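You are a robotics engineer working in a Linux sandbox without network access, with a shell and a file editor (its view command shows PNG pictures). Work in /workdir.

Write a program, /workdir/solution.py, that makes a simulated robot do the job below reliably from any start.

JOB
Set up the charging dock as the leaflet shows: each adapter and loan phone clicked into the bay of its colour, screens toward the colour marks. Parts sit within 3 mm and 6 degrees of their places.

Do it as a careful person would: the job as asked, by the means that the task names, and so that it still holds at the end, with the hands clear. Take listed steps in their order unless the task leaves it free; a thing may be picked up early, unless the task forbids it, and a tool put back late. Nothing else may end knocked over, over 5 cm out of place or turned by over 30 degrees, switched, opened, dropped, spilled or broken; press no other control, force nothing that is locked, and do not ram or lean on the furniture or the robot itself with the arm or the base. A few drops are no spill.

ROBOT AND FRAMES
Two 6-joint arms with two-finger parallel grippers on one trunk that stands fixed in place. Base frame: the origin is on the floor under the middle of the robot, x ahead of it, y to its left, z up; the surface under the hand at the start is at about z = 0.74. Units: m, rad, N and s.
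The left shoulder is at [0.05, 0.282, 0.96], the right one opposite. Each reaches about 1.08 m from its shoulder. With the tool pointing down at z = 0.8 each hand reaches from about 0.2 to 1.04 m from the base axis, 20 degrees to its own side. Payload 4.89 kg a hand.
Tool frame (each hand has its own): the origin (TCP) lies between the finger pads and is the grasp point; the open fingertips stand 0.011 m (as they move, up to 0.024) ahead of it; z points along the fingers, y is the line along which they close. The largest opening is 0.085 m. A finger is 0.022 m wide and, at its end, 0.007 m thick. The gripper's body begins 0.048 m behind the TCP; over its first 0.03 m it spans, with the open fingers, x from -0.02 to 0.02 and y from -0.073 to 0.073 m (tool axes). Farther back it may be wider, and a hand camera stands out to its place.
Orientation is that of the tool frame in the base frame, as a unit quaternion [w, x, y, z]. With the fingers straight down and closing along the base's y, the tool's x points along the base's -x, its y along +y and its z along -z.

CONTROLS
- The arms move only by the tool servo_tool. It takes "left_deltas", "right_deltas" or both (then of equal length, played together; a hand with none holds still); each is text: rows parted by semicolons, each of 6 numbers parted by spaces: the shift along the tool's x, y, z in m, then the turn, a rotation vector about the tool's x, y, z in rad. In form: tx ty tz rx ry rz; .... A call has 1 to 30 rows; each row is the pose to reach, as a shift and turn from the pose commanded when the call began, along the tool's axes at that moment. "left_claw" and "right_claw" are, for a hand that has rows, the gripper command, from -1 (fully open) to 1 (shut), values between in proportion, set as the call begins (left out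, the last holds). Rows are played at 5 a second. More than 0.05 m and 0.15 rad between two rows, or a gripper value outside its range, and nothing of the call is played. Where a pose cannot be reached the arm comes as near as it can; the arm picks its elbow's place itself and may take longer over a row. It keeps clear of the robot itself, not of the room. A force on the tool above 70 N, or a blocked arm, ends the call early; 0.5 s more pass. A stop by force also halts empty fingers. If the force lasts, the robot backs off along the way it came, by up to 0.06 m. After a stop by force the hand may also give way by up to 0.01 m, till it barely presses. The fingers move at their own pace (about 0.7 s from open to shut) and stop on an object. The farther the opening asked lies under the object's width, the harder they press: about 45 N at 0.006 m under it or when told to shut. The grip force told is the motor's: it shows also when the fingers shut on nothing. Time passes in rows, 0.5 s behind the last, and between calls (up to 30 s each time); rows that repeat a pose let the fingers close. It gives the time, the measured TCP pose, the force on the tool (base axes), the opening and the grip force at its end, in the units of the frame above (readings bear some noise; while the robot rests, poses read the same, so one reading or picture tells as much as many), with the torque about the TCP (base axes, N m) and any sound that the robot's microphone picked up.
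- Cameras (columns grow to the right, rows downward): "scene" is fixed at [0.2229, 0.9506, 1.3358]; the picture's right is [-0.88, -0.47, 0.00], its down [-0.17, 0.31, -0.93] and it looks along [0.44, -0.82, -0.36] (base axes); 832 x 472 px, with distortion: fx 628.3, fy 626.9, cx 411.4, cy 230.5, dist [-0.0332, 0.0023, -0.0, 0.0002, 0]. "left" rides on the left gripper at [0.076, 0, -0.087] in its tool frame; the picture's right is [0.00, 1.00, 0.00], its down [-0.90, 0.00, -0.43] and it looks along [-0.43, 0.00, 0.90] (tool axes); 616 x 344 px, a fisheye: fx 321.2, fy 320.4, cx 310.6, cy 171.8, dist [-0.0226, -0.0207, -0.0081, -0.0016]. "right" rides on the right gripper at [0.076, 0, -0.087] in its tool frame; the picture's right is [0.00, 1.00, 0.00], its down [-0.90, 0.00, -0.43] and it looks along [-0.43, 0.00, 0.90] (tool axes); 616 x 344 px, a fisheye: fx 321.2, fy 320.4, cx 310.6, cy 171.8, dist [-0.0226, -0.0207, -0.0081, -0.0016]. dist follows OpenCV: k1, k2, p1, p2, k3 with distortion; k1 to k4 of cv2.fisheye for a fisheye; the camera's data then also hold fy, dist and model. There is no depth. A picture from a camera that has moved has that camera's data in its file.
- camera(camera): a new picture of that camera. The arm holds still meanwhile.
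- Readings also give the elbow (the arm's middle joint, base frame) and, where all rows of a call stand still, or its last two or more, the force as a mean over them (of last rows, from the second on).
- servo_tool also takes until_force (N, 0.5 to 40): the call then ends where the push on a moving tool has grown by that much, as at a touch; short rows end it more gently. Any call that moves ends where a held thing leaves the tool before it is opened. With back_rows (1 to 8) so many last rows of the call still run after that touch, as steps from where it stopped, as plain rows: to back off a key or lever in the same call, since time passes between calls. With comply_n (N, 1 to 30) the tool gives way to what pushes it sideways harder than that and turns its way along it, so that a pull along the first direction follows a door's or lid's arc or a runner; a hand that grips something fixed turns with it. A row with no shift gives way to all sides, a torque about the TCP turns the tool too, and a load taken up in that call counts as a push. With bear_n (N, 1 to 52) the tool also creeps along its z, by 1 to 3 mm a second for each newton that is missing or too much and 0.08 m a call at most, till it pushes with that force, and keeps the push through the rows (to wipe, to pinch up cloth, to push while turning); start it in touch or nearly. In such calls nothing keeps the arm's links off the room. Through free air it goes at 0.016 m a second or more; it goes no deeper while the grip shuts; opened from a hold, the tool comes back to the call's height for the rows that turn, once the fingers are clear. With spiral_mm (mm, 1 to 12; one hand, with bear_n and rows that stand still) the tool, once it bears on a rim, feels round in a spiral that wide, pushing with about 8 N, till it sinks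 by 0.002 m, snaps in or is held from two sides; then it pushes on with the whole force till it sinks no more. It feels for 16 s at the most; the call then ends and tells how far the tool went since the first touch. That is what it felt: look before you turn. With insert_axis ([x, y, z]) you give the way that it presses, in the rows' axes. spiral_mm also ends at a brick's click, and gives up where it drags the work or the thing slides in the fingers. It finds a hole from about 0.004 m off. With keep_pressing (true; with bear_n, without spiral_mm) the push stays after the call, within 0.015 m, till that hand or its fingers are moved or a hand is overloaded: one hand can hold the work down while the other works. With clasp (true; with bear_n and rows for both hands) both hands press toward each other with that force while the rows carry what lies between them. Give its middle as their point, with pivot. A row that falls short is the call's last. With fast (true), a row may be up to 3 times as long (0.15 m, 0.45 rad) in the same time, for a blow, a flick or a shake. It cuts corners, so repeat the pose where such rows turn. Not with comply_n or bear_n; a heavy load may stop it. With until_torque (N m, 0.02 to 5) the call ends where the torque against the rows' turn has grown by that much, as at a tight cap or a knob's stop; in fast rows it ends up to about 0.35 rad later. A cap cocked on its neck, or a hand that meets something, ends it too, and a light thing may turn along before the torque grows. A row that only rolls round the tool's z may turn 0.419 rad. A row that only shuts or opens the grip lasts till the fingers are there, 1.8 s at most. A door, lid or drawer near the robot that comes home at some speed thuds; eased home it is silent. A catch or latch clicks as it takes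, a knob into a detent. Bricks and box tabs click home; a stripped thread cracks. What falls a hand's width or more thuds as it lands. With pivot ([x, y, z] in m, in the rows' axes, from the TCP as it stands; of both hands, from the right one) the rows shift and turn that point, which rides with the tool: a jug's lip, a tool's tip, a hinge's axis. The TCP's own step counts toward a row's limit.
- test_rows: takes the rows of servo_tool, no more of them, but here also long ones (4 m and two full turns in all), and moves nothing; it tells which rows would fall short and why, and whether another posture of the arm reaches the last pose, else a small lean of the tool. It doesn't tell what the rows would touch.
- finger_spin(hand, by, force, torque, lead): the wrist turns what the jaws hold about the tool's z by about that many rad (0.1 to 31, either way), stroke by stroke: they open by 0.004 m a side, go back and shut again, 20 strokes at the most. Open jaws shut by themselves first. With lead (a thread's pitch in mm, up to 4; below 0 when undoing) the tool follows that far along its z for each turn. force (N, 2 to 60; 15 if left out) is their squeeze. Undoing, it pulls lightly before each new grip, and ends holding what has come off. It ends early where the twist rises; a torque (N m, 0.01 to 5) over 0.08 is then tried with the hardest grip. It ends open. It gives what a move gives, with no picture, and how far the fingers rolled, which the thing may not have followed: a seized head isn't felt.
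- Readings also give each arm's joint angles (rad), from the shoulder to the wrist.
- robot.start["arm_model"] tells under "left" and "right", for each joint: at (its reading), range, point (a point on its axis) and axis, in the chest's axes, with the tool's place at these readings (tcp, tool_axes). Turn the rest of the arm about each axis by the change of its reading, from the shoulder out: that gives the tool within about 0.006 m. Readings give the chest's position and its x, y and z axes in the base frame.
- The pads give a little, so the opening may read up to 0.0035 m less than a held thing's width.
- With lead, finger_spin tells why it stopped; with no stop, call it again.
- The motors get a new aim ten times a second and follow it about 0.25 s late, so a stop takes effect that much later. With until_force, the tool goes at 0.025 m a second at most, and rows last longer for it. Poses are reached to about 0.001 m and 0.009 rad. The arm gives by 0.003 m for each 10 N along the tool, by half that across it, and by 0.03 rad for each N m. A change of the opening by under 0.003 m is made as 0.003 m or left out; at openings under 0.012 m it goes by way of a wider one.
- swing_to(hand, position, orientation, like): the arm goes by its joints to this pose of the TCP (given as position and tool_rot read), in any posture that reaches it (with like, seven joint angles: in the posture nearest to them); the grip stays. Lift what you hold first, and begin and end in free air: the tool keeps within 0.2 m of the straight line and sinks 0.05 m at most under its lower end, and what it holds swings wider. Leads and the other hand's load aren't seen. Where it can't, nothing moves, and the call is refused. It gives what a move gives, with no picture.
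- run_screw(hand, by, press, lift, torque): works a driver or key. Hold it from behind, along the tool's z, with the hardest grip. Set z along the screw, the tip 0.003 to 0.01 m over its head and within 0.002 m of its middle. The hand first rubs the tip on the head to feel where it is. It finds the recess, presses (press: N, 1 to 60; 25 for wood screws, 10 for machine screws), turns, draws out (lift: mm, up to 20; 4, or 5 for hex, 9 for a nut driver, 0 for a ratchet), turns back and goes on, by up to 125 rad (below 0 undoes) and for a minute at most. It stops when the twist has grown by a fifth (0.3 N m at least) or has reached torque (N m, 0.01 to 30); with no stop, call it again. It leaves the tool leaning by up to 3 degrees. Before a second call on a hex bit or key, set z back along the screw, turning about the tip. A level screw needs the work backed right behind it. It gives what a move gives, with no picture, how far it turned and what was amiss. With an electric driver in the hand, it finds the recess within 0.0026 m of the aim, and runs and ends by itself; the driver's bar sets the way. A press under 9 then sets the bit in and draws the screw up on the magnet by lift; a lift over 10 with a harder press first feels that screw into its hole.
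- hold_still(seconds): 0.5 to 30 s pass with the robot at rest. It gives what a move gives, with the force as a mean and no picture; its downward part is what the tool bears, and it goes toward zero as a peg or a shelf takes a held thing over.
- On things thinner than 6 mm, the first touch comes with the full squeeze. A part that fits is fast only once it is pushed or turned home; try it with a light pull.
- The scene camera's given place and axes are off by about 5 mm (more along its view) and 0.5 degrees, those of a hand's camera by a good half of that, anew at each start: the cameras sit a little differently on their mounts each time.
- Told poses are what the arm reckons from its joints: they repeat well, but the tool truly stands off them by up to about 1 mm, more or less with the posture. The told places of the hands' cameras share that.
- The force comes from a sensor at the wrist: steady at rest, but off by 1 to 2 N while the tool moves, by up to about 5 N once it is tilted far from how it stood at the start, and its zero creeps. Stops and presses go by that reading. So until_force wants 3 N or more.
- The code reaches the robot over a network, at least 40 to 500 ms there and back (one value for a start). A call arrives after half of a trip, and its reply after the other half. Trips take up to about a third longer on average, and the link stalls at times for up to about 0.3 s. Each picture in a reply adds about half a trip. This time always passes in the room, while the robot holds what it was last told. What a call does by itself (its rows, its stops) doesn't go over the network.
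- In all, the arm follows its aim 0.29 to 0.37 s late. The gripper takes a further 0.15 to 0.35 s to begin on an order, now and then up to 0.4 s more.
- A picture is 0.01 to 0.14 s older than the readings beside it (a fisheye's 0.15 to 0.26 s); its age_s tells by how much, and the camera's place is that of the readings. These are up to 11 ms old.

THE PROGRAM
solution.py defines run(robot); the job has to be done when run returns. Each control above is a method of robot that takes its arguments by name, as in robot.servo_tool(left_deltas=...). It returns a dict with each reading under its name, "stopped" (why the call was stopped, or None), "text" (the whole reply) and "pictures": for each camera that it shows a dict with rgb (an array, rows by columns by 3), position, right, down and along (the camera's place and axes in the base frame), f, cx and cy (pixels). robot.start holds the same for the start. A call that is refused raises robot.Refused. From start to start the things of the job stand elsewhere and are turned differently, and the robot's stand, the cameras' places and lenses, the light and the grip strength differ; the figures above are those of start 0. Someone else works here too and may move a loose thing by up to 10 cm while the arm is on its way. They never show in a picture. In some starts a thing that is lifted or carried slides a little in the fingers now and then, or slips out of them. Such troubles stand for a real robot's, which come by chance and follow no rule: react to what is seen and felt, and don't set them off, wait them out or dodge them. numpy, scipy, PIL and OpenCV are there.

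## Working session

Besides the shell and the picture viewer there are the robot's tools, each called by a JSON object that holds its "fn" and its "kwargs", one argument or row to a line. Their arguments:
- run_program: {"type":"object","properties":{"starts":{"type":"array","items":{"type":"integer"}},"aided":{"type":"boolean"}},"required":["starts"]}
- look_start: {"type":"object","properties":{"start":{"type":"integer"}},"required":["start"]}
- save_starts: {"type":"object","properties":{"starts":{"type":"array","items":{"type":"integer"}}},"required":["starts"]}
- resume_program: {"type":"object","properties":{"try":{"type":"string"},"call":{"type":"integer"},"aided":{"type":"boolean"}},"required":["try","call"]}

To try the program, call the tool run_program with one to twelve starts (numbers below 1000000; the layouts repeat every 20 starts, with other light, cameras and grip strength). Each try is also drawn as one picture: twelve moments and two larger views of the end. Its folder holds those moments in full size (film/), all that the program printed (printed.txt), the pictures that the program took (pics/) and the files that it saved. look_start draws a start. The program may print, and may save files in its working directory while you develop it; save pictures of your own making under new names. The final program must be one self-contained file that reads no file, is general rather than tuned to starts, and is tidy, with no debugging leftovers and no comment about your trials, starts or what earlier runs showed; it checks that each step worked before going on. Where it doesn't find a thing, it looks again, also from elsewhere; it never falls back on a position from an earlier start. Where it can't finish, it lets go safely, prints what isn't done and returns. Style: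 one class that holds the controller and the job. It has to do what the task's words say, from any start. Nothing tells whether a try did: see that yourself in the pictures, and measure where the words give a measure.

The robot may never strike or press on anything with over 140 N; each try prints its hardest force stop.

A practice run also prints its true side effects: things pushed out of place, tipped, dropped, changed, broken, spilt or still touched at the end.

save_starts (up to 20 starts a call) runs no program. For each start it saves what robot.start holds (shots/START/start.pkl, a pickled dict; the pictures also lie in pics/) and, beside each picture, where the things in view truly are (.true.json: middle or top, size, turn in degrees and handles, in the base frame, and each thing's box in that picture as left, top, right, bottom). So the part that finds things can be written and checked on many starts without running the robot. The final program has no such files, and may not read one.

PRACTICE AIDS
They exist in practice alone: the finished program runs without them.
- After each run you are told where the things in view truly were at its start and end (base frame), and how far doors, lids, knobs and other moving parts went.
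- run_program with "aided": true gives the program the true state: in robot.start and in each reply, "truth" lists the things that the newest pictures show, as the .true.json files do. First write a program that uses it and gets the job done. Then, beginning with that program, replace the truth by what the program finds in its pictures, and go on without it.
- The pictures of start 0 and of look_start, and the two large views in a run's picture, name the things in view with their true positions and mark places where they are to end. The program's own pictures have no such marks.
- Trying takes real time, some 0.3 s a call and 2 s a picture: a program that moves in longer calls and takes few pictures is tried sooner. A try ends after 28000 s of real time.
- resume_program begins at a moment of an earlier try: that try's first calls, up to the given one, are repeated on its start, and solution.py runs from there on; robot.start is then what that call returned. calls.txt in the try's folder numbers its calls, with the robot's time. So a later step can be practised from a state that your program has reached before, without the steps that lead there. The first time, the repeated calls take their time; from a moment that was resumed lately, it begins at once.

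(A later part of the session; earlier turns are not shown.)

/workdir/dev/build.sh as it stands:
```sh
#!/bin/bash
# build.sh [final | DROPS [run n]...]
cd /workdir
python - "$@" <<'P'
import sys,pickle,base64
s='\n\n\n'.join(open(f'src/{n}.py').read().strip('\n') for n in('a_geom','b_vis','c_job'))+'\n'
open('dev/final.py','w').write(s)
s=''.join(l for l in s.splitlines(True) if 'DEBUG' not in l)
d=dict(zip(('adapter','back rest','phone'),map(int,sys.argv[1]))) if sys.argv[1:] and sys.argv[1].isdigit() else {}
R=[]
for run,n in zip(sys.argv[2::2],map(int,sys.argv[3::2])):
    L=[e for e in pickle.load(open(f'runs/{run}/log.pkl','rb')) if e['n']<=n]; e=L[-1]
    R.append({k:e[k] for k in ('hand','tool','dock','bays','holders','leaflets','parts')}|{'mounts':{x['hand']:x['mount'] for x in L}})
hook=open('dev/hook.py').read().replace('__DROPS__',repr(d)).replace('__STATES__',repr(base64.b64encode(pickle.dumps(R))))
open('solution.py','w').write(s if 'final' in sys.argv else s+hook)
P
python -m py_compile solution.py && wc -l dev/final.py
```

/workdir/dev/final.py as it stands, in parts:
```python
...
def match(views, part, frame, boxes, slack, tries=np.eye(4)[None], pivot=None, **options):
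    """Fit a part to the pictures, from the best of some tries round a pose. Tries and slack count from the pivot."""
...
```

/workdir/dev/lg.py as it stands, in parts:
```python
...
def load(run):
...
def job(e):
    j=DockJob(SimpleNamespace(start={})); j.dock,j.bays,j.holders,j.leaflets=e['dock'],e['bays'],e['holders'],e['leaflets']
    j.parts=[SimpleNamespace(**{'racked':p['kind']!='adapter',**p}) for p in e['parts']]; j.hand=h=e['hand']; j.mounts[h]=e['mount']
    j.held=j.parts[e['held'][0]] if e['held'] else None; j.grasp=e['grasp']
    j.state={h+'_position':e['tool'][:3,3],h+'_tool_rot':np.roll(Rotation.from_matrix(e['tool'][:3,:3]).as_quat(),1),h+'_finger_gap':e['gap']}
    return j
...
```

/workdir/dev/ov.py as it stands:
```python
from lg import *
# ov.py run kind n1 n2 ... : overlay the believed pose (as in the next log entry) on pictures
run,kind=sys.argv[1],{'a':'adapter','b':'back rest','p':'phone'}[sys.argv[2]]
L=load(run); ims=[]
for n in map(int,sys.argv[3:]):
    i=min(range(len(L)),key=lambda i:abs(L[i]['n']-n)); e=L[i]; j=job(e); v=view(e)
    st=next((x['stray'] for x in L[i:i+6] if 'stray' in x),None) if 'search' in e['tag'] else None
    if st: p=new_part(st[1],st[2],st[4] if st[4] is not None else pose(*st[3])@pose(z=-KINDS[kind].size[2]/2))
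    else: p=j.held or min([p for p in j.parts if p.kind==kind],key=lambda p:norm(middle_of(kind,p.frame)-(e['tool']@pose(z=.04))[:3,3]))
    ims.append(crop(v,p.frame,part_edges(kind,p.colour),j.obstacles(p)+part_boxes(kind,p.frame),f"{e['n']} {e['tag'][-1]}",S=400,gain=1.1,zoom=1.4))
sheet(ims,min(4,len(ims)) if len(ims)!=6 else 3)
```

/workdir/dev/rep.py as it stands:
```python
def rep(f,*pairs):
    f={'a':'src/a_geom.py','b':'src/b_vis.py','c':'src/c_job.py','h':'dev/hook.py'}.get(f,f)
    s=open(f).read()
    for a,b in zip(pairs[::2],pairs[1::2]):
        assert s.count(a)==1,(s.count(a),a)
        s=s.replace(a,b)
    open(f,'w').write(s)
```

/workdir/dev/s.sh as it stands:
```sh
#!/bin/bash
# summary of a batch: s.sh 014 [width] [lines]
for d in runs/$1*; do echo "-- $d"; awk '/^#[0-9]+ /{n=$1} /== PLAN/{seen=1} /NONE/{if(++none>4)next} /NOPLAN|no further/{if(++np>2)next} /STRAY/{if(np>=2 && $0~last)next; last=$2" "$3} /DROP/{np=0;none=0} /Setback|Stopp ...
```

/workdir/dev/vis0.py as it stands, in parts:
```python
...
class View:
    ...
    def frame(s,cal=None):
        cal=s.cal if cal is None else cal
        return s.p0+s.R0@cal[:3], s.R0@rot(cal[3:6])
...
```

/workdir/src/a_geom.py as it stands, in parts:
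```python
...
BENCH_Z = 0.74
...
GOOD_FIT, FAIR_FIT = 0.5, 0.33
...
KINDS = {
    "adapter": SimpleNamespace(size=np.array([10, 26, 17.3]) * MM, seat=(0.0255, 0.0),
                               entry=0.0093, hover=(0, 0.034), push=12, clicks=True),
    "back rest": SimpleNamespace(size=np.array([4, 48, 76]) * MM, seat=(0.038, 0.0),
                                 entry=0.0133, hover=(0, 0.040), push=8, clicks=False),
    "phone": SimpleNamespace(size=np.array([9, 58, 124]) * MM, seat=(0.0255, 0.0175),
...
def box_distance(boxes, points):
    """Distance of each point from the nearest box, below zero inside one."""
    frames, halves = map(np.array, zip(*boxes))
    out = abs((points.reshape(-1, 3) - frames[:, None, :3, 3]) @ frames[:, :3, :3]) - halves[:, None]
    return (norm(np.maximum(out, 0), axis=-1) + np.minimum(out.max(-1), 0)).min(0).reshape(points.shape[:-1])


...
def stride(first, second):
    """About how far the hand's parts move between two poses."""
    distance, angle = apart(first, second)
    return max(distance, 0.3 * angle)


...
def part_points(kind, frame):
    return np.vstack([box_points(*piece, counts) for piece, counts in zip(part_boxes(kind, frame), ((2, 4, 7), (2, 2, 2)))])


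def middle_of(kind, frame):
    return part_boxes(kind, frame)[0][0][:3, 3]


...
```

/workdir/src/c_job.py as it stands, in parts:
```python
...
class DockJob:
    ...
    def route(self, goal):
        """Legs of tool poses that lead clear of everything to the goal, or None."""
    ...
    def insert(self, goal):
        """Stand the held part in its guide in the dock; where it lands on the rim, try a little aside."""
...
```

{"fn": "run_program", "kwargs": {
  "starts": [0,2,101,103,106,110,111,113],
  "aided": true
}}

```text
start 0: the program ran to its end; ended at 1956 s after 1036 calls; force stops 0; side effects: none; picture: runs/022_start0/film.png
truly, at the start (base frame, m): back rest middle [0.724, -0.241, 0.79], turned -117.0 degrees; back rest middle [0.767, -0.263, 0.79], turned -117.0 degrees; back rest middle [0.81, -0.285, 0.79], turned -117.0 degrees; back rest middle [0.853, -0.307, 0.79], turned -117.0 degrees; charging adapter middle [0.747, -0.007, 0.752], turned 159.0 degrees; loan phone middle [0.815, 0.24, 0.814], turned -82.0 degrees; charging adapter middle [0.776, 0.143, 0.752], turned -119.0 degrees; loan phone middle [0.91, 0.254, 0.814], turned -82.0 degrees; charging adapter middle [0.744, -0.109, 0.752], turned -102.0 degrees; loan phone middle [0.767, 0.233, 0.814], turned -82.0 degrees; charging adapter middle [0.811, -0.072, 0.752], turned 57.0 degrees; loan phone middle [0.862, 0.247, 0.814], turned -82.0 degrees; back rest holder middle [0.791, -0.276, 0.757], turned -117.0 degrees; phone holder middle [0.838, 0.244, 0.757], turned -82.0 degrees; rubber buffer middle [0.61, 0.446, 0.745], turned -90.0 degrees; red plug middle [0.656, -0.524, 0.746], turned 0.0 degrees
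truly, at the end (base frame, m): back rest middle [0.875, 0.082, 0.792], turned -90.0 degrees; back rest middle [0.875, -0.006, 0.792], turned -90.0 degrees; back rest middle [0.875, -0.182, 0.792], turned -90.0 degrees; back rest middle [0.875, -0.094, 0.792], turned -90.0 degrees; charging adapter middle [0.865, 0.082, 0.766], turned -91.0 degrees; loan phone middle [0.865, 0.082, 0.834], turned -90.0 degrees; charging adapter middle [0.865, -0.006, 0.766], turned -89.0 degrees; loan phone middle [0.865, -0.006, 0.834], turned -90.0 degrees; charging adapter middle [0.865, -0.094, 0.766], turned -90.0 degrees; loan phone middle [0.865, -0.094, 0.834], turned -90.0 degrees; charging adapter middle [0.865, -0.182, 0.766], turned -90.0 degrees; loan phone middle [0.865, -0.182, 0.834], turned -86.0 degrees; thumb nut middle [0.54, 0.446, 0.747], turned -90.0 degrees; thumb nut middle [0.54, 0.504, 0.747], turned -90.0 degrees; black plug middle [0.511, -0.536, 0.746], turned 0.0 degrees; rubber buffer middle [0.61, 0.446, 0.745], turned -90.0 degrees
                                                                                                                                                                                                                                                                                                                                                                                                                                                                                                                                                                                                                                                                                                                                                                                                                                                                                                                                                                                                                                                                                                                                                                                                                                                                                                                                                                                    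                                                                                                                                                                                                                                                                                                                                                                                                                                                                                                                                                                                                                                                                                                                                                                                                                                                                                                                                                                                                                                                                                                                                                                               
END 1956.2 wall 2031 cpu 222 {}

start 2: the program ran to its end; ended at 2156 s after 1174 calls; force stops 0; side effects: none; picture: runs/022_start2/film.png
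truly, at the start (base frame, m): back rest middle [0.609, -0.264, 0.79], turned -83.0 degrees; back rest middle [0.657, -0.258, 0.79], turned -83.0 degrees; back rest middle [0.705, -0.252, 0.79], turned -83.0 degrees; back rest middle [0.752, -0.246, 0.79], turned -83.0 degrees; charging adapter middle [0.597, -0.014, 0.752], turned -152.0 degrees; loan phone middle [0.648, 0.322, 0.814], turned -102.0 degrees; charging adapter middle [0.892, 0.337, 0.752], turned 68.0 degrees; loan phone middle [0.742, 0.302, 0.814], turned -102.0 degrees; charging adapter middle [0.672, 0.026, 0.752], turned 132.0 degrees; loan phone middle [0.601, 0.331, 0.814], turned -102.0 degrees; charging adapter middle [0.647, 0.068, 0.752], turned 152.0 degrees; loan phone middle [0.695, 0.312, 0.814], turned -102.0 degrees; phone holder middle [0.671, 0.317, 0.757], turned -102.0 degrees; back rest holder middle [0.684, -0.254, 0.757], turned -83.0 degrees; red plug middle [0.556, -0.424, 0.746], turned 0.0 degrees; power supply middle [0.665, -0.455, 0.795], turned -90.0 degrees
truly, at the end (base frame, m): back rest middle [0.775, 0.006, 0.792], turned -90.0 degrees; back rest middle [0.775, -0.082, 0.792], turned -90.0 degrees; back rest middle [0.775, 0.094, 0.792], turned -90.0 degrees; back rest middle [0.775, 0.182, 0.792], turned -90.0 degrees; charging adapter middle [0.765, 0.182, 0.766], turned -90.0 degrees; loan phone middle [0.765, 0.182, 0.834], turned -90.0 degrees; charging adapter middle [0.765, 0.094, 0.766], turned 90.0 degrees; loan phone middle [0.765, 0.094, 0.834], turned -90.0 degrees; charging adapter middle [0.765, 0.006, 0.766], turned -90.0 degrees; loan phone middle [0.765, 0.006, 0.834], turned -90.0 degrees; charging adapter middle [0.765, -0.082, 0.766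], turned -90.0 degrees; loan phone middle [0.765, -0.082, 0.834], turned -90.0 degrees; black plug middle [0.411, -0.436, 0.746], turned 0.0 degrees; red plug middle [0.556, -0.424, 0.746], turned 0.0 degrees; yellow plug middle [0.511, -0.534, 0.746], turned 0.0 degrees; rubber buffer middle [0.51, 0.546, 0.745], turned -90.0 degrees
                                                                                                                                                                                                                                                                                                                                                                                                                                                                                                                                                                                                                                                                                                                                                                                                                                                                                                                                                                                                                                                                                                                                                                                                                                                                                                                                                                                                                                                                                                                                                                                                                                                                                                                                                                                                                                                                                                                                                                                                                                                                                                                                              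                                                                                                                                                                                                                                                                                                                                                                                                                     
END 2155.6 wall 2307 cpu 280 {}

start 101: the program ran to its end; ended at 344 s after 179 calls; force stops 0; side effects: ld adapter red on the floor; picture: runs/022_start101/film.png
truly, at the start (base frame, m): back rest middle [0.73, -0.159, 0.79], turned -107.0 degrees; back rest middle [0.776, -0.173, 0.79], turned -107.0 degrees; back rest middle [0.822, -0.187, 0.79], turned -107.0 degrees; back rest middle [0.868, -0.2, 0.79], turned -107.0 degrees; charging adapter middle [0.638, -0.187, 0.752], turned -149.0 degrees; loan phone middle [0.741, 0.396, 0.814], turned -112.0 degrees; charging adapter middle [0.636, 0.084, 0.752], turned -107.0 degrees; loan phone middle [0.83, 0.36, 0.814], turned -112.0 degrees; charging adapter middle [0.635, -0.006, 0.752], turned 173.0 degrees; loan phone middle [0.697, 0.414, 0.814], turned -112.0 degrees; charging adapter middle [0.759, 0.133, 0.752], turned -7.0 degrees; loan phone middle [0.786, 0.378, 0.814], turned -112.0 degrees; phone holder middle [0.763, 0.387, 0.757], turned -112.0 degrees; red plug middle [0.606, -0.374, 0.746], turned 0.0 degrees; back rest holder middle [0.802, -0.181, 0.757], turned -107.0 degrees; power supply middle [0.715, -0.405, 0.795], turned -90.0 degrees
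truly, at the end (base frame, m): back rest middle [0.73, -0.159, 0.79], turned -107.0 degrees; back rest middle [0.776, -0.173, 0.79], turned -107.0 degrees; back rest middle [0.822, -0.187, 0.79], turned -107.0 degrees; back rest middle [0.868, -0.2, 0.79], turned -107.0 degrees; loan phone middle [0.741, 0.396, 0.814], turned -112.0 degrees; charging adapter middle [0.815, 0.144, 0.766], turned 91.0 degrees; loan phone middle [0.83, 0.36, 0.814], turned -112.0 degrees; charging adapter middle [0.8, 0.045, 0.766], turned -101.0 degrees; loan phone middle [0.697, 0.414, 0.814], turned -112.0 degrees; charging adapter middle [0.759, 0.133, 0.752], turned -7.0 degrees; loan phone middle [0.786, 0.378, 0.814], turned -112.0 degrees; power supply middle [0.715, -0.405, 0.795], turned -90.0 degrees; red plug middle [0.606, -0.374, 0.746], turned 0.0 degrees; back rest holder middle [0.802, -0.181, 0.757], turned -107.0 degrees; black plug middle [0.461, -0.386, 0.746], turned 0.0 degrees; yellow plug middle [0.561, -0.484, 0.746], turned 0.0 degrees
                                                                                                                                                                                                                                                                                                                                                                                                                                                                                                                                                                                                                                                                                                                                                                                                                                                                                                                                                                                                                                                                                                                                                                                                                                                                                                                                                                                         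                                                                                                                                                                                                                                                                                                                                                                                                                                                                                                                                                                                                                                                                                                                                                                                                                                                                                                                                                                                                                                         
END 344.1 wall 330 cpu 48 {'adapter': ['red', 'green', 'white'], 'back rest': ['red', 'yellow', 'green', 'white'], 'phone': ['red', 'yellow', 'green', 'white']}

start 103: the program ran to its end; ended at 2450 s after 1293 calls; force stops 0; side effects: none; picture: runs/022_start103/film.png
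truly, at the start (base frame, m): back rest middle [0.671, -0.339, 0.79], turned -109.0 degrees; back rest middle [0.716, -0.355, 0.79], turned -109.0 degrees; back rest middle [0.761, -0.37, 0.79], turned -109.0 degrees; back rest middle [0.807, -0.386, 0.79], turned -109.0 degrees; charging adapter middle [0.586, -0.217, 0.752], turned -72.0 degrees; loan phone middle [0.64, 0.205, 0.814], turned -80.0 degrees; charging adapter middle [0.527, 0.105, 0.752], turned -108.0 degrees; loan phone middle [0.734, 0.222, 0.814], turned -80.0 degrees; charging adapter middle [0.647, 0.0, 0.752], turned -112.0 degrees; loan phone middle [0.592, 0.196, 0.814], turned -80.0 degrees; charging adapter middle [0.614, 0.318, 0.752], turned -144.0 degrees; loan phone middle [0.687, 0.214, 0.814], turned -80.0 degrees; phone holder middle [0.663, 0.209, 0.757], turned -80.0 degrees; power supply middle [0.615, -0.555, 0.795], turned -90.0 degrees; red plug middle [0.506, -0.524, 0.746], turned 0.0 degrees; leaflet middle [0.892, -0.037, 0.873], turned -89.0 degrees
truly, at the end (base frame, m): back rest middle [0.725, -0.094, 0.792], turned -90.0 degrees; back rest middle [0.725, -0.006, 0.792], turned -90.0 degrees; back rest middle [0.724, 0.082, 0.792], turned -90.0 degrees; back rest middle [0.724, -0.182, 0.792], turned -90.0 degrees; charging adapter middle [0.715, 0.082, 0.766], turned -90.0 degrees; loan phone middle [0.715, 0.082, 0.834], turned -90.0 degrees; charging adapter middle [0.715, -0.006, 0.766], turned 90.0 degrees; loan phone middle [0.715, -0.006, 0.834], turned -90.0 degrees; charging adapter middle [0.715, -0.094, 0.766], turned 90.0 degrees; loan phone middle [0.716, -0.094, 0.834], turned -89.0 degrees; charging adapter middle [0.715, -0.182, 0.766], turned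 -90.0 degrees; loan phone middle [0.715, -0.182, 0.834], turned -91.0 degrees; thumb nut middle [0.39, 0.446, 0.747], turned -90.0 degrees; rubber buffer middle [0.46, 0.446, 0.745], turned -90.0 degrees; thumb nut middle [0.39, 0.504, 0.747], turned -90.0 degrees; rubber buffer middle [0.46, 0.504, 0.745], turned -90.0 degrees
                                                                                                                                                                                                                                                                                                                                                                                                                                                                                                                                                                                                                                                                                                                                                                                                                                                                                                                                                                                                                                                                                                                                                                                                                                                                                                                                                                                                                                                                                                                                                                                                                                                                                                                                                                                                                                                                                                                                                                                                                                                                                                                                                     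                                                                                                                                                                                                                                                                                                                                                                                                              
END 2449.6 wall 2641 cpu 271 {}

start 106: the program ran to its end; ended at 4007 s after 2000 calls; force stops 0; side effects: none; picture: runs/022_start106/film.png
truly, at the start (base frame, m): back rest middle [0.79, -0.193, 0.79], turned -92.0 degrees; back rest middle [0.838, -0.195, 0.79], turned -92.0 degrees; back rest middle [0.886, -0.196, 0.79], turned -92.0 degrees; back rest middle [0.934, -0.198, 0.79], turned -92.0 degrees; charging adapter middle [0.807, 0.099, 0.752], turned -165.0 degrees; loan phone middle [0.762, 0.39, 0.814], turned -80.0 degrees; charging adapter middle [0.793, 0.157, 0.752], turned -167.0 degrees; loan phone middle [0.857, 0.406, 0.814], turned -80.0 degrees; charging adapter middle [0.815, -0.009, 0.752], turned 102.0 degrees; loan phone middle [0.715, 0.382, 0.814], turned -80.0 degrees; charging adapter middle [0.859, -0.123, 0.752], turned -104.0 degrees; loan phone middle [0.81, 0.398, 0.814], turned -80.0 degrees; phone holder middle [0.786, 0.394, 0.757], turned -80.0 degrees; black plug middle [0.511, -0.386, 0.746], turned 0.0 degrees; red plug middle [0.656, -0.374, 0.746], turned 0.0 degrees; rubber buffer middle [0.61, 0.596, 0.745], turned -90.0 degrees
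truly, at the end (base frame, m): 
                                                                                                                                                                                                                                                                                                                                                                                                                                                                                                                                                                                                                                                                                                                                                                                                                                                                                                                                                                                                                                                                                                                                                                                                                                                                                                                                                                                                                                                                                                                                                                                                                                                                                                                                                                                                                                                                                                                                                                                                                                                                                                                                                                                                                                                                                                                                                                                                                                                            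                                                                                     
END 4007.0 wall 4200 cpu 338 {'phone': ['green']}

start 110: the program ran to its end; ended at 1592 s after 799 calls; force stops 0; side effects: none; picture: runs/022_start110/film.png
truly, at the start (base frame, m): back rest middle [0.679, -0.367, 0.79], turned -100.0 degrees; back rest middle [0.726, -0.376, 0.79], turned -100.0 degrees; back rest middle [0.773, -0.384, 0.79], turned -100.0 degrees; back rest middle [0.821, -0.392, 0.79], turned -100.0 degrees; charging adapter middle [0.755, -0.072, 0.752], turned -80.0 degrees; loan phone middle [0.737, 0.22, 0.814], turned -93.0 degrees; charging adapter middle [0.642, -0.149, 0.752], turned -12.0 degrees; loan phone middle [0.833, 0.214, 0.814], turned -93.0 degrees; charging adapter middle [0.754, -0.017, 0.752], turned -147.0 degrees; loan phone middle [0.689, 0.223, 0.814], turned -93.0 degrees; charging adapter middle [0.721, -0.215, 0.752], turned 102.0 degrees; loan phone middle [0.785, 0.217, 0.814], turned -93.0 degrees; phone holder middle [0.761, 0.218, 0.757], turned -93.0 degrees; back rest holder middle [0.753, -0.38, 0.757], turned -100.0 degrees; power supply middle [0.715, -0.605, 0.795], turned -90.0 degrees; red plug middle [0.606, -0.574, 0.746], turned 0.0 degrees
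truly, at the end (base frame, m): back rest middle [0.824, 0.032, 0.792], turned -90.0 degrees; back rest middle [0.825, -0.056, 0.792], turned -90.0 degrees; back rest middle [0.825, -0.144, 0.792], turned -90.0 degrees; back rest middle [0.824, -0.232, 0.792], turned -90.0 degrees; charging adapter middle [0.815, 0.032, 0.766], turned -90.0 degrees; loan phone middle [0.815, 0.032, 0.834], turned -90.0 degrees; charging adapter middle [0.815, -0.056, 0.766], turned 90.0 degrees; loan phone middle [0.815, -0.056, 0.834], turned -90.0 degrees; charging adapter middle [0.815, -0.144, 0.766], turned 90.0 degrees; loan phone middle [0.815, -0.144, 0.834], turned -89.0 degrees; charging adapter middle [0.815, -0.232, 0.766], turned 90.0 degrees; loan phone middle [0.815, -0.232, 0.834], turned -90.0 degrees; thumb nut middle [0.49, 0.396, 0.747], turned -90.0 degrees; thumb nut middle [0.49, 0.454, 0.747], turned -90.0 degrees; rubber buffer middle [0.56, 0.396, 0.745], turned -90.0 degrees; thumb nut middle [0.49, 0.512, 0.747], turned -90.0 degrees
                                                                                                                                                                                                                                                                                                                                                                                                                                                                                                                                                                                                                                                                                                                                                                                                                                                                                                                                                                                                                                                                                                                                                                                                                                                                                                                                                                                        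                                                                                                                                                                                                                                                                                                                                                                                                                                                                                                                                                                                                                                                                                                                                                                                                                                                                                                                                                                                                                                                                                                                                                                           
END 1591.7 wall 1567 cpu 155 {}

start 111: the program ran to its end; ended at 1732 s after 796 calls; force stops 0; side effects: ld phone white on the floor; picture: runs/022_start111/film.png
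truly, at the start (base frame, m): back rest middle [0.708, -0.373, 0.79], turned -102.0 degrees; back rest middle [0.755, -0.383, 0.79], turned -102.0 degrees; back rest middle [0.802, -0.393, 0.79], turned -102.0 degrees; back rest middle [0.849, -0.403, 0.79], turned -102.0 degrees; charging adapter middle [0.695, -0.284, 0.752], turned -123.0 degrees; loan phone middle [0.771, 0.138, 0.814], turned -53.0 degrees; charging adapter middle [0.964, 0.259, 0.752], turned -126.0 degrees; loan phone middle [0.848, 0.196, 0.814], turned -53.0 degrees; charging adapter middle [0.783, -0.044, 0.752], turned -14.0 degrees; loan phone middle [0.733, 0.109, 0.814], turned -53.0 degrees; charging adapter middle [0.714, 0.278, 0.752], turned 54.0 degrees; loan phone middle [0.81, 0.167, 0.814], turned -53.0 degrees; back rest holder middle [0.781, -0.389, 0.757], turned -102.0 degrees; red plug middle [0.656, -0.574, 0.746], turned 0.0 degrees; power supply middle [0.765, -0.605, 0.795], turned -90.0 degrees; black plug middle [0.511, -0.586, 0.746], turned 0.0 degrees
truly, at the end (base frame, m): back rest middle [0.874, -0.056, 0.792], turned -90.0 degrees; back rest middle [0.874, 0.032, 0.792], turned -90.0 degrees; back rest middle [0.875, -0.144, 0.792], turned -90.0 degrees; back rest middle [0.874, -0.232, 0.792], turned -90.0 degrees; charging adapter middle [0.865, 0.032, 0.766], turned 90.0 degrees; loan phone middle [0.865, 0.032, 0.834], turned -90.0 degrees; charging adapter middle [0.865, -0.056, 0.766], turned -91.0 degrees; loan phone middle [0.84, 0.177, 0.814], turned -57.0 degrees; charging adapter middle [0.865, -0.144, 0.766], turned -90.0 degrees; loan phone middle [0.865, -0.144, 0.834], turned -90.0 degrees; charging adapter middle [0.865, -0.232, 0.766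], turned -90.0 degrees; loan phone middle [0.521, 0.331, 0.004], turned 14.0 degrees; black plug middle [0.511, -0.586, 0.746], turned 0.0 degrees; red plug middle [0.656, -0.574, 0.746], turned 0.0 degrees
                                                                                                                                                                                                                                                                                                                                                                                                                                                                                                                                                                                                                                                                                                                                                                                                                                                                                                                                                                                                                                                                                                                                                                                                                                                                                                                                                                                                                                                                                                                                                                                                                                                                                                                                                                                                                                                                                                                                                                                                                                                                                                                                                                                                                                                                                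                                                                                                                                                                                                                                                       
END 1731.1 wall 1669 cpu 147 {'phone': ['yellow', 'white']}

start 113: the program ran to its end; ended at 1586 s after 851 calls; force stops 0; side effects: none; picture: runs/022_start113/film.png
truly, at the start (base frame, m): back rest middle [0.645, -0.16, 0.79], turned -116.0 degrees; back rest middle [0.688, -0.182, 0.79], turned -116.0 degrees; back rest middle [0.731, -0.203, 0.79], turned -116.0 degrees; back rest middle [0.774, -0.224, 0.79], turned -116.0 degrees; charging adapter middle [0.594, 0.018, 0.752], turned 77.0 degrees; loan phone middle [0.689, 0.369, 0.814], turned -91.0 degrees; charging adapter middle [0.564, 0.269, 0.752], turned 111.0 degrees; loan phone middle [0.785, 0.369, 0.814], turned -91.0 degrees; charging adapter middle [0.679, -0.049, 0.752], turned -175.0 degrees; loan phone middle [0.641, 0.37, 0.814], turned -91.0 degrees; charging adapter middle [0.756, 0.288, 0.752], turned -170.0 degrees; loan phone middle [0.737, 0.369, 0.814], turned -91.0 degrees; phone holder middle [0.713, 0.369, 0.757], turned -91.0 degrees; back rest holder middle [0.712, -0.194, 0.757], turned -116.0 degrees; power supply middle [0.665, -0.455, 0.795], turned -90.0 degrees; rubber buffer middle [0.51, 0.546, 0.745], turned -90.0 degrees
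truly, at the end (base frame, m): back rest middle [0.775, 0.006, 0.792], turned -90.0 degrees; back rest middle [0.775, -0.082, 0.792], turned -90.0 degrees; back rest middle [0.775, 0.094, 0.792], turned -90.0 degrees; back rest middle [0.774, 0.182, 0.792], turned -90.0 degrees; charging adapter middle [0.765, 0.182, 0.766], turned -90.0 degrees; loan phone middle [0.765, 0.182, 0.834], turned -90.0 degrees; charging adapter middle [0.765, 0.094, 0.766], turned -90.0 degrees; loan phone middle [0.765, 0.094, 0.834], turned -90.0 degrees; charging adapter middle [0.765, 0.006, 0.766], turned -90.0 degrees; loan phone middle [0.765, 0.006, 0.834], turned -90.0 degrees; charging adapter middle [0.765, -0.082, 0.766], turned 90.0 degrees; loan phone middle [0.766, -0.082, 0.834], turned -90.0 degrees; black plug middle [0.411, -0.436, 0.746], turned 0.0 degrees; red plug middle [0.556, -0.424, 0.746], turned 0.0 degrees; thumb nut middle [0.44, 0.546, 0.747], turned -90.0 degrees; yellow plug middle [0.511, -0.534, 0.746], turned 0.0 degrees
                                                                                                                                                                                                                                                                                                                                                                                                                                                                                                                                                                                                                                                                                                                                                                                                                                                                                                                                                                                                                                                                                                                                                                                                                                                                                                                                                                                              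                                                                                                                                                                                                                                                                                                                                                                                                                                                                                                                                                                                                                                                                                                                                                                                                                                                                                                                                                                                                                                                                                                                                                                     
END 1585.8 wall 1574 cpu 138 {}
```

```bash
cd /workdir; cat > dev/ss.sh <<'E'
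#!/bin/bash
dev/s.sh $1 ${2:-150} ${3:-200} | grep -v "CHANGED" | sed 's/ spot \[[^]]*\]//; s/ w [0-9]* gap [0-9]*//; s/ cost [0-9.]*//; s/ x \[.*z \[[^]]*\]//; s/ [0-9.]*s$//; s/back rest/rest/; s/adapter/ad/'
E
chmod +x dev/ss.sh; dev/ss.sh 022_start101; tail -12 runs/022_start101/printed.txt | cut -c1-200 | grep -v "^ *$"; dev/ss.sh 022_start111; tail -8 runs/022_start111/printed.txt | cut -c1-200 | grep -v "^ *$"
```

```text
-- runs/022_start101
#73 DROP green ad [3.81 -56.89 33.96]
#101 STRAY green ad 3 q 0.83 ([0.8, 0.045, 0.766], -101.0, 0) TRUE [-0.1 1.1 0.1] 0/0
#142 DROP red ad [-163.27 -276.61 117.54]
#172 STRAY red ad 3 q 0.27 ([0.8, 0.045, 0.766], -101.0, 0) NONE
#179 Traceback (most recent call last):
#179 ValueError: not enough values to unpack (expected 2, got 0)
    frames = frames[np.argsort(-np.concatenate([scores(some) for some in np.split(frames, 3)]))]
                                                ~~~~~~^^^^^^
  File "solution.py", line 867, in scores
    return total / len(views) + 50 * np.minimum(box_distance(near, skin[..., ::6, :]) + MM, 0).mean(-1)
                                                ~~~~~~~~~~~~^^^^^^^^^^^^^^^^^^^^^^^^^
  File "solution.py", line 146, in box_distance
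    frames, halves = map(np.array, zip(*boxes))
    ^^^^^^^^^^^^^^
ValueError: not enough values to unpack (expected 2, got 0)
END 344.1 wall 330 cpu 48 {'adapter': ['red', 'green', 'white'], 'back rest': ['red', 'yellow', 'green', 'white'], 'phone': ['red', 'yellow', 'green', 'white']}
-- runs/022_start111
#82 DROP red ad [-17.46 -17.04 31.87]
#111 STRAY red ad 3 q 0.74 ([0.807, -0.103, 0.745], -99.0, 90) TRUE [-0.4 -0.5 -0] 90/90
#111 PLAN white ad left bite 9.5 tilts 0 0 VIA [-100 0 -14 -0 0 0]
#177 DROP green ad [-18.16 14.2 32.19]
#207 STRAY green ad 3 q 0.84 ([0.81, -0.061, 0.745], 90.0, 90) TRUE [-0.4 -0.3 0] 90/90
#207 PLAN red ad right bite 1.7 tilts 30 60 VIA [-75 0 -14 -0 0 0]
#255 PLAN green ad right bite 6.4 tilts 60 30 VIA [-75 0 -14 -0 0 0]
#343 DROP rest [-62.76 -87.15 34.6]
#379 STRAY rest 6 q 0.82 ([0.756, -0.204, 0.745], -10.0, 90) TRUE [0.4 -0.9 0.7] 90/90
#379 PLAN rest right bite 5.0 tilts 45 45 VIA [38 44 0 -0 0 180]
#470 DROP rest [-34.88 -246.59 45.77]
#506 STRAY rest 6 q 0.84 ([0.782, -0.293, 0.745], -168.0, 90) TRUE [0 -0.8 0.7] 90/90
#506 PLAN rest right bite 5.2 tilts 45 45 VIA [38 -44 0 -0 0 180]
#597 DROP green phone [-5.32 0.1 42.43]
#632 STRAY green phone 6 q 0.87 ([0.833, -0.032, 0.783], 93.0, 90) TRUE [0.4 -1 0.1] 90/90
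#632 NOPLAN green phone
#632 PLAN green phone left bite 11.0 tilts 30 61 VIA [-131 11 -13 6 14 -45]
#651 the green phone had to be laid down anew.
#683 STRAY green phone 6 q 0.91 ([0.755, -0.144, 0.744], -140.0, 90) TRUE [-0.6 -0.4 -0.4] 90/90
#683 PLAN green phone right bite 5.3 tilts 45 45
#748 DROP white phone [-178.63 152.95 381.49]
#783 STRAY white phone 6 q 0.31 ([0.865, -0.144, 0.834], -90.0, 0) NONE
#796 Traceback (most recent call last):
#796 ValueError: not enough values to unpack (expected 2, got 0)
                                                ~~~~~~~~~~~~^^^^^^^^^^^^^^^^^^^^^^^^^
  File "solution.py", line 146, in box_distance
    frames, halves = map(np.array, zip(*boxes))
    ^^^^^^^^^^^^^^
ValueError: not enough values to unpack (expected 2, got 0)
END 1731.1 wall 1669 cpu 147 {'phone': ['yellow', 'white']}
```

```bash
cd /workdir && cat > dev/t34.py <<'E'
import re,sys,glob,numpy as np
np.set_printoptions(suppress=True,linewidth=200)
R={}
for run in sorted(sum([glob.glob(f'runs/{a}*') for a in sys.argv[1:]],[])):
    d=None
    for l in open(run+'/printed.txt'):
        if m:=re.match(r"DROP (.*) \[(.*)\]",l): d=(m[1],np.array(m[2].split(),float))
        if d and (m:=re.match(r" *STRAY "+d[0]+r" views \d spot \[([^]]*)\]",l)):
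            s=np.array(m[1].split(),float); R.setdefault(d[0].split()[-1],[]).append((int(d[1][2]),int(d[1][0]),*( (s-d[1])[:2].astype(int).tolist() if 'NONE' not in l else ('?','?')))); d=None
for k,v in R.items(): print(k,len(v),' '.join(f"z{a}x{b}:{c},{d}" for a,b,c,d in sorted(v,key=lambda x:x[0])))
E
python dev/t34.py 016 017 019 020 021 022; dev/ss.sh 022_start106 | tail -52
```

```text
adapter 64 z23x-58:8,-11 z30x-60:2,3 z30x-28:-1,25 z31x-53:0,-8 z31x-35:1,17 z31x-50:-3,0 z31x-59:13,1 z31x-92:-21,16 z31x-49:-4,-20 z31x-72:26,24 z31x-45:-24,-49 z31x-64:-9,16 z31x-51:9,19 z31x-17:-8,13 z32x-28:-61,-13 z32x0:10,-12 z32x-9:-100,53 z32x-30:44,4 z32x0:9,14 z32x-92:14,2 z32x-48:-10,-20 z32x-49:-16,91 z32x1:-11,-21 z32x-45:-8,-6 z32x-12:6,11 z32x-1:7,4 z32x-27:-62,-32 z32x-72:14,-43 z32x-18:-7,25 z32x-27:-26,-38 z33x-37:0,46 z33x-25:-48,18 z33x7:?,? z33x15:-81,-48 z33x-28:-25,-39 z33x-4:-9,-1 z33x-21:-56,85 z33x9:-39,-14 z33x-38:-3,14 z33x-23:-18,23 z33x3:6,0 z33x-1:7,7 z33x-2:12,9 z34x-10:20,0 z34x12:5,-31 z34x11:2,0 z35x22:3,0 z35x29:-59,3 z36x29:-107,76 z37x16:-30,52 z37x-57:19,5 z38x-39:5,-19 z51x-16:?,? z52x-4:-29,92 z53x24:-38,-134 z55x-16:-77,1 z57x-1:-4,5 z58x-10:-87,-82 z61x56:-2,-50 z61x-3:9,8 z71x15:-117,9 z89x79:?,? z117x-163:?,? z159x12:9,-30
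rest 43 z25x-60:-41,0 z30x-26:-55,9 z30x-53:-40,-18 z30x-46:-31,37 z31x-22:-55,25 z34x-77:-16,26 z34x-78:-19,19 z34x-62:-19,-16 z36x-19:-54,-3 z36x2:19,5 z37x-29:-40,33 z37x-22:-31,26 z37x-11:-78,-38 z38x-13:-16,0 z38x-16:-37,24 z38x-21:-40,23 z39x-22:-27,82 z40x-25:-48,36 z40x21:-51,47 z45x-44:-33,31 z45x-34:-23,54 z46x22:-32,-35 z47x22:-44,-3 z48x-49:-36,0 z49x-20:-45,49 z49x-32:-57,-11 z51x-23:-30,-51 z52x-48:-37,17 z54x-60:-57,23 z54x-78:-11,0 z56x-67:-98,-17 z56x26:-72,-9 z57x-75:-18,3 z62x-101:-44,-8 z67x87:-45,14 z96x65:76,388 z97x-3:-134,-72 z103x-105:-16,27 z122x-90:-19,5 z122x-92:-13,-1 z177x9:-55,65 z200x12:5,304 z250x-2:-139,-187
phone 37 z42x-82:16,-2 z42x-5:7,83 z49x-35:-10,-131 z55x-31:-14,-152 z67x5:12,-17 z72x-10:20,-13 z76x25:12,-17 z83x-8:14,13 z88x-10:-75,-133 z89x-23:-70,-4 z110x-22:28,-29 z111x16:-26,159 z111x106:?,? z112x27:-117,129 z113x-15:17,16 z117x-7:5,-41 z122x-93:19,43 z128x7:14,107 z131x-24:-85,-23 z141x-102:12,-26 z142x-29:11,92 z149x-22:-19,-161 z150x-44:10,49 z156x-43:13,64 z160x-1:3,74 z161x1:-23,30 z162x-25:-8,-87 z174x-38:20,67 z185x-17:23,7 z189x-13:95,18 z205x-31:-6,84 z221x-25:-24,92 z243x-75:25,-6 z265x-80:-33,178 z345x-147:1,178 z371x-104:42,-302 z381x-178:?,?
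-- runs/022_start106
#76 DROP yellow ad [-1.3 48.1 33.02]
#105 STRAY yellow ad 3 q 0.79 ([0.839, 0.148, 0.766], -120.0, 0) TRUE [1.4 0.3 0] 0/0
#105 PLAN red ad left bite 10.8 tilts 0 0 VIA [-75 -0 -14 -0 0 0]
#151 PLAN green ad left bite 5.0 tilts 15 15 VIA [-75 -0 -14 -0 0 0]
#162 DROP green ad [-58.36 -24.11 23.37]
#191 STRAY green ad 3 q 0.71 ([0.786, 0.067, 0.745], -121.0, 90) TRUE [1 0 0] 90/90
#191 PLAN green ad left bite 6.4 tilts 60 30 VIA [-75 -0 -14 -0 0 0]
#265 PLAN white ad right bite 11.0 tilts 0 0 VIA [-75 -0 -14 -0 0 0]
#350 DROP rest [-23.61 -164.38 51.17]
#388 STRAY rest 6 q 0.78 ([0.784, -0.121, 0.746], 7.0, 81) TRUE [0.3 -0.2 1.2] 81/81
#388 PLAN rest right bite 5.2 tilts 36 45 VIA [38 44 0 -0 0 180]
#515 the rest did not find its way in.
#605 the rest did not find its way in.
#658 PLAN rest right bite 2.0 tilts 31 60 VIA [-69 -22 -12 -107 34 107]
#668 the rest was missed by the fingers.
#688 PLAN rest right bite 1.9 tilts 46 45 VIA [-69 22 -12 107 34 -107]
#702 DROP rest [-3.33 -51.77 97.02]
#736 STRAY rest 6 q 0.71 ([0.692, -0.027, 0.745], -83.0, 90) TRUE [1 0 0.8] 90/90
#736 PLAN rest left bite 2.8 tilts 0 0 VIA [-69 22 -12 107 34 -107]
#756 PLAN rest left bite 2.0 tilts 60 30
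#796 DROP green phone [-147.95 33.06 345.42]
#830 STRAY green phone 6 q 0.61 ([0.686, 0.31, 0.802], 86.0, 180) TRUE [1.5 0.7 0.2] 180/1
#842 DROP green phone [-82.14 150.07 42.07]
#878 STRAY green phone 6 q 0.57 ([0.766, 0.237, 0.802], 88.0, 180) TRUE [1.6 0.4 0.5] 180/0
#939 the green phone did not find its way in.
#977 STRAY green phone 6 q 0.59 ([0.766, 0.238, 0.802], 88.0, 180) TRUE [1.8 0.9 0.1] 180/0
#1105 the green phone did not find its way in.
#1143 STRAY green phone 6 q 0.61 ([0.765, 0.237, 0.802], 88.0, 180) TRUE [1.8 0.3 0.6] 180/1
#1203 the green phone did not find its way in.
#1241 STRAY green phone 6 q 0.58 ([0.765, 0.237, 0.802], 89.0, 180) TRUE [1.7 0.4 0.2] 180/0
#1302 the green phone did not find its way in.
#1340 STRAY green phone 6 q 0.58 ([0.764, 0.238, 0.802], 89.0, 180) TRUE [1.6 0.4 0.3] 180/0
#1401 the green phone did not find its way in.
#1439 STRAY green phone 6 q 0.61 ([0.763, 0.239, 0.802], 89.0, 180) TRUE [1.3 0.6 0.5] 180/0
#1499 the green phone did not find its way in.
#1537 STRAY green phone 6 q 0.59 ([0.764, 0.24, 0.802], 90.0, 180) TRUE [1.9 0.9 0.2] 180/1
#1598 the green phone did not find its way in.
#1636 STRAY green phone 6 q 0.60 ([0.764, 0.24, 0.802], 90.0, 180) TRUE [1.6 0.5 0] 180/0
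#1697 the green phone did not find its way in.
#1735 STRAY green phone 6 q 0.59 ([0.763, 0.24, 0.802], 90.0, 180) TRUE [1.4 0.2 0.1] 180/0
#1795 the green phone did not find its way in.
#1833 STRAY green phone 6 q 0.61 ([0.762, 0.24, 0.802], 91.0, 180) TRUE [1.7 0.3 0.3] 180/0
#1893 the green phone did not find its way in.
#1931 STRAY green phone 6 q 0.59 ([0.761, 0.241, 0.802], 91.0, 180) TRUE [1.1 0.8 0.2] 180/0
#1992 the green phone did not find its way in.
```

```bash
cd /workdir && cat dev/t21.py dev/t20.py dev/t22.py && OMP_NUM_THREADS=1 python dev/ov.py 022_start106 p $(grep -B14 "STRAY green phone" runs/022_start106/printed.txt | grep " pic " | sed -n 7,12p | sed 's/#\([0-9]*\).*/\1/')
```

```text
from lg import *
import final
final.DEBUG.append(0); ims=[]
for run,n in zip(sys.argv[1::2],map(int,sys.argv[2::2])):
    del final.DEBUG[1:]
    j,V,p,spot,es=stray_case(run,n); kind=p.kind; t=min(truth_of(es,kind),key=lambda x:norm(x['centre']-spot)); print(t['centre'],t['yaw'],t['tilt'],spot)
    F=find_stray(V,p,spot,j.obstacles(),[])
    for d in final.DEBUG[1:]:
        if d[0]=='sil': print('sil',d[1],(t['centre']-centre(kind,d[2][0]))*1000,d[2][0][:3,0],d[2][0][:3,2])
    fs=sorted([d for d in final.DEBUG[1:] if d[0]=='fit'],key=lambda d:-d[2].weight)
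    for d in fs[:4]: print(d[1][0],'%.2f %.0f'%(d[2].quality,d[2].weight),(t['centre']-centre(kind,d[2].frame))*1000,d[2].frame[:3,0],d[2].frame[:3,2])
    F=fs[0][2].frame
    ims+=[crop(v,F,part_edges(kind,p.colour),j.obstacles()+part_boxes(kind,F),run,S=260,gain=1.3,zoom=1.8) for v in V]
sheet(ims,6)
from lg import *
import final
# all first-spot stray searches after the first survey: refit
ims=[]
for run in sorted(sum([glob.glob(f'runs/{a}*') for a in sys.argv[2:]],[])):
    L=load(run[5:]); first=[e for e in L if 'pick' in e['tag']][0]['n']; done=[]
    for e in L:
        if 'stray' not in e or e['n']<first or e['stray'][1][0] not in sys.argv[1]: continue
        k,kind,colour,spot,F0=e['stray']
        j,V,p,spot,es=stray_case(run[5:],e['n'])
        T=[x for x in truth_of(es,kind) if not any(norm(centre(kind,q.frame)-x['centre'])<.006 for q in j.parts if q.kind==kind)]
        t=min(T,key=lambda x:norm(x['centre']-spot),default=None)
        if not t or norm(t['centre']-spot)>.06 or t['centre'] in done: continue
        done.append(t['centre']); t0=time.time()
        seats=[s@pose(z=.002,yaw=u) for u in (0,np.pi) for b in j.empty_bays(kind) if norm((s:=j.seat(kind,b))[:2,3]-spot[:2])<.04]
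        F=find_stray(V,p,spot,j.obstacles(),seats)
        print(run[5:],e['n'],name_of(p),'NONE' if F is None else f"{((t['centre']-centre(kind,F))*1000).round(1)} tilt {t['tilt']}/{np.arccos(np.clip(F[2,2],-1,1))/DEG:.0f} yaw {t['yaw']:.0f}/{np.arctan2(-F[1,1],-F[0,1])/DEG:.0f} q {match(V,p,F,j.obstacles(),GRIPPED).quality:.2f}"+(' shade %.2f'%pad_shade(V,F,j.obstacles()) if kind[0]=='b' else ''),'%.0fs'%(time.time()-t0),flush=True)
from lg import *
def show(j,p,r,t):
    if not r: print('  NOPLAN',name_of(p),'%.1fs'%t); return
    h,g=r; G=inv(j.dock)@g; print('  ',name_of(p),h.hand,'w %.0f gap %.0f bite %.1f cost %.2f tilts %.0f %.0f'%(h.width/MM,h.gap/MM,h.bite,h.cost,tilt_of(p.frame@h.grasp)/DEG,tilt_of(g@h.grasp)/DEG),G[:3,3]*1000,G[:3,0],G[:3,2],'%.1fs'%t)
for run,n in zip(sys.argv[1::2],map(int,sys.argv[2::2])):
    j,V,p,spot,es=stray_case(run,n); print(run,n)
    if p.frame is None: p.frame=find_stray(V,p,spot,j.obstacles(),[])
    j.parts=[q for q in j.parts if q.bay or q.kind!=p.kind]+[p]
    t=time.time(); r=j.plan(p); show(j,p,r,time.time()-t)
    print('  holds',len(j.holds(p,p.frame,firm_grips(p.kind)+other_grips(p.kind))))
    t=time.time(); r=j.plan_rescue(p); show(j,p,r,time.time()-t)
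```

View /workdir/dev/a.png

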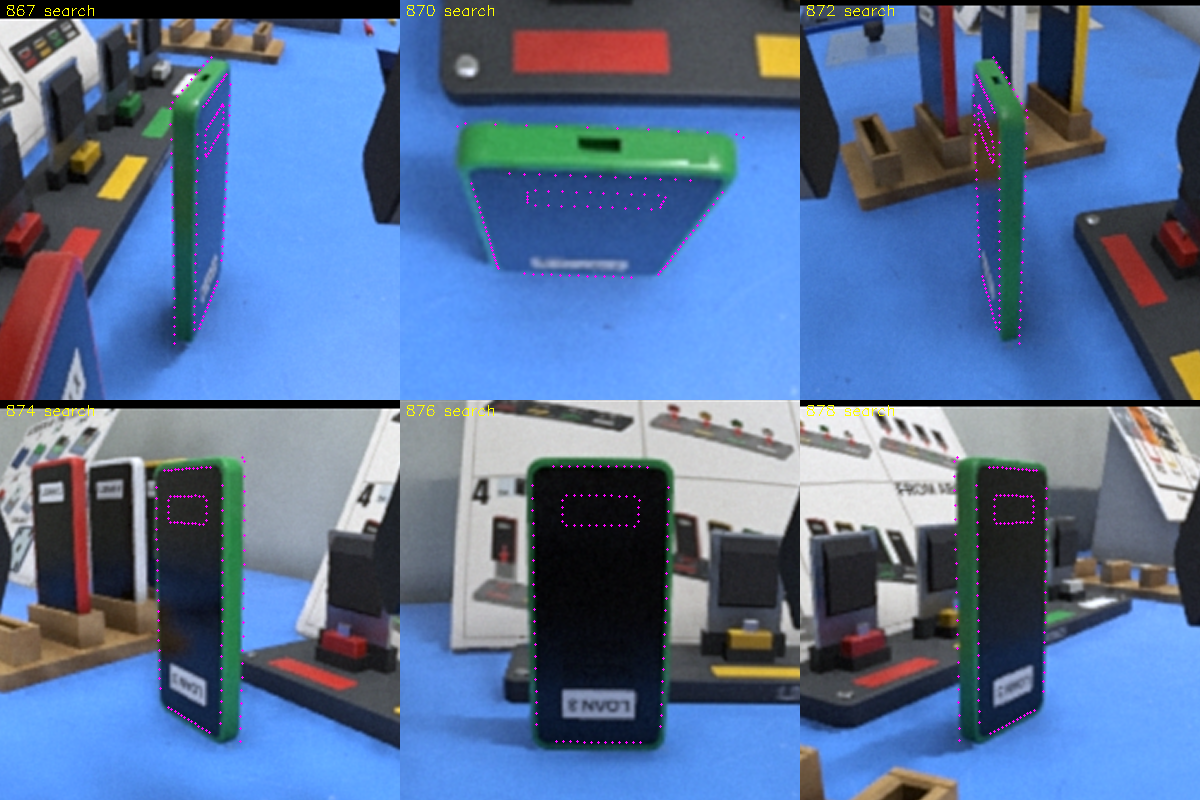

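```bash
cd /workdir && python - <<'E'
import sys; sys.path.insert(0,'dev')
from rep import rep
rep('b','''if fit.quality > GOOD_FIT and fit.frame[2, 2] > -0.9:''','''if fit.quality > GOOD_FIT and (fit.frame[2, 2] > -0.9 or part.kind == "phone"):''',
'''    near = [piece for piece in boxes if box_distance([piece], spot) < norm(size) + 0.05]''',
'''    near = boxes_near(boxes, spot, norm(size) + 0.05)''')
rep('a','''def box_points(frame''','''def boxes_near(boxes, points, reach):
    """The boxes within a reach of the points, or else the nearest one."""
    distances = [box_distance([piece], points).min() for piece in boxes]
    return [piece for piece, distance in zip(boxes, distances) if distance <= max(reach, min(distances))]


def box_points(frame''','''    near = [piece for piece in boxes if box_distance([piece], part_points(kind, frame)).min() < 0.05]''',
'''    near = boxes_near(boxes, part_points(kind, frame), 0.05)''')
rep('c','''[middle_of(part.kind, part.frame)]
''','''[np.minimum(middle_of(part.kind, part.frame), (2, 2, BENCH_Z + 0.06))]
''')
E
dev/build.sh 222; cat > dev/t35.py <<'E'
from lg import *
import multiprocessing as mp
# carry routes replayed: height, nearness to the front edge
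def one(run):
    L=pickle.load(open(f'{run}/log.pkl','rb')); out=[]
    L=[e for e in L if not ('look_across' in e['tag'])]
    for a,b in zip(L,L[1:]):
        if a['held'] and b['held'] and a['hand']==b['hand'] and stride(a['tool'],b['tool'])>.05:
            j=job(a); p=j.held; t=time.time(); legs=j.route(b['tool']); t=time.time()-t
            if not legs: out.append((p.kind,None,run[5:],a['n'])); continue
            F=inv(j.dock)@np.vstack([[a['tool']]]+legs)@inv(j.grasp); M=np.array([middle_of(p.kind,f) for f in F]); h=M[:,2]+.014
            sd=.02+.25*h; from scipy.stats import norm as N
            risk=(N.sf((M[:,0]+.184)/sd)[1:]*norm(np.diff(M,axis=0),axis=1)).sum()
            out.append((p.kind,risk,run[5:],a['n'],int(h.max()*1000),int(M[:,0].min()*1000),(M[0]*1000).astype(int).tolist(),(M[-1]*1000).astype(int).tolist(),len(legs),norm(np.diff(M,axis=0),axis=1).sum(),t))
    return out
if __name__=='__main__':
    R=sum(mp.Pool(2).map(one,sorted(sum([glob.glob(f'runs/{a}*') for a in sys.argv[1:]],[])),1),[])
    print('none',[r[2:] for r in R if r[1] is None])
    for k in KINDS:
        S=sorted([r for r in R if r[0]==k and r[1] is not None],key=lambda r:-r[1])
        print(k,len(S),'risk/carry mm %.1f len %.0f'%(1000*np.mean([r[1] for r in S]),1000*np.mean([r[-2] for r in S])),'h',np.percentile([r[4] for r in S],[50,80,95,100]),'t %.2f %.1f'%(np.mean([r[-1] for r in S]),max(r[-1] for r in S)))
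        for r in S[:5]: print('   %.0f'%(r[1]*1000),*r[2:-2])
E
OMP_NUM_THREADS=1 python dev/t35.py 020 022
```

```text
1519 dev/final.py
none []
adapter 85 risk/carry mm 5.5 len 212 h [ 57.  101.6 292.4 395. ] t 0.14 1.5
   242 022_start111 122 395 -220 [-126, 377, 38] [-100, 1, 38] 3
   46 022_start2 341 282 -124 [-75, -79, 43] [-74, -79, 39] 2
   42 022_start0 145 294 -131 [-57, -95, 35] [-74, 39, 41] 3
   33 022_start113 196 286 -119 [-53, -118, 36] [-74, 0, 39] 3
   25 020_start17 106 389 -59 [-57, -375, 39] [25, 132, 43] 3
back rest 149 risk/carry mm 1.4 len 233 h [133.  139.  197.4 264. ] t 0.09 2.2
   41 022_start113 558 138 -166 [-148, -392, 37] [-100, 0, 40] 3
   31 020_start7 484 264 -119 [73, -284, 80] [-69, 105, 57] 3
   19 022_start0 784 186 -118 [-97, 49, 37] [-72, -105, 58] 3
   13 020_start14 315 182 -102 [-76, -347, 80] [-69, -35, 58] 2
   12 022_start2 717 206 -96 [15, -295, 81] [-71, 105, 60] 2
phone 76 risk/carry mm 24.1 len 407 h [197.5  337.   457.75 479.  ] t 0.21 1.1
   176 022_start2 762 425 -167 [-140, 281, 105] [4, -43, 104] 3
   164 020_start17 1072 456 -153 [-129, 328, 104] [4, -43, 103] 3
   123 020_start15 546 453 -160 [-93, 250, 104] [4, -43, 106] 2
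   122 022_start2 1007 340 -169 [-29, 180, 67] [-108, 0, 89] 3
   118 022_start113 649 424 -159 [-99, 319, 105] [5, -43, 105] 2
```

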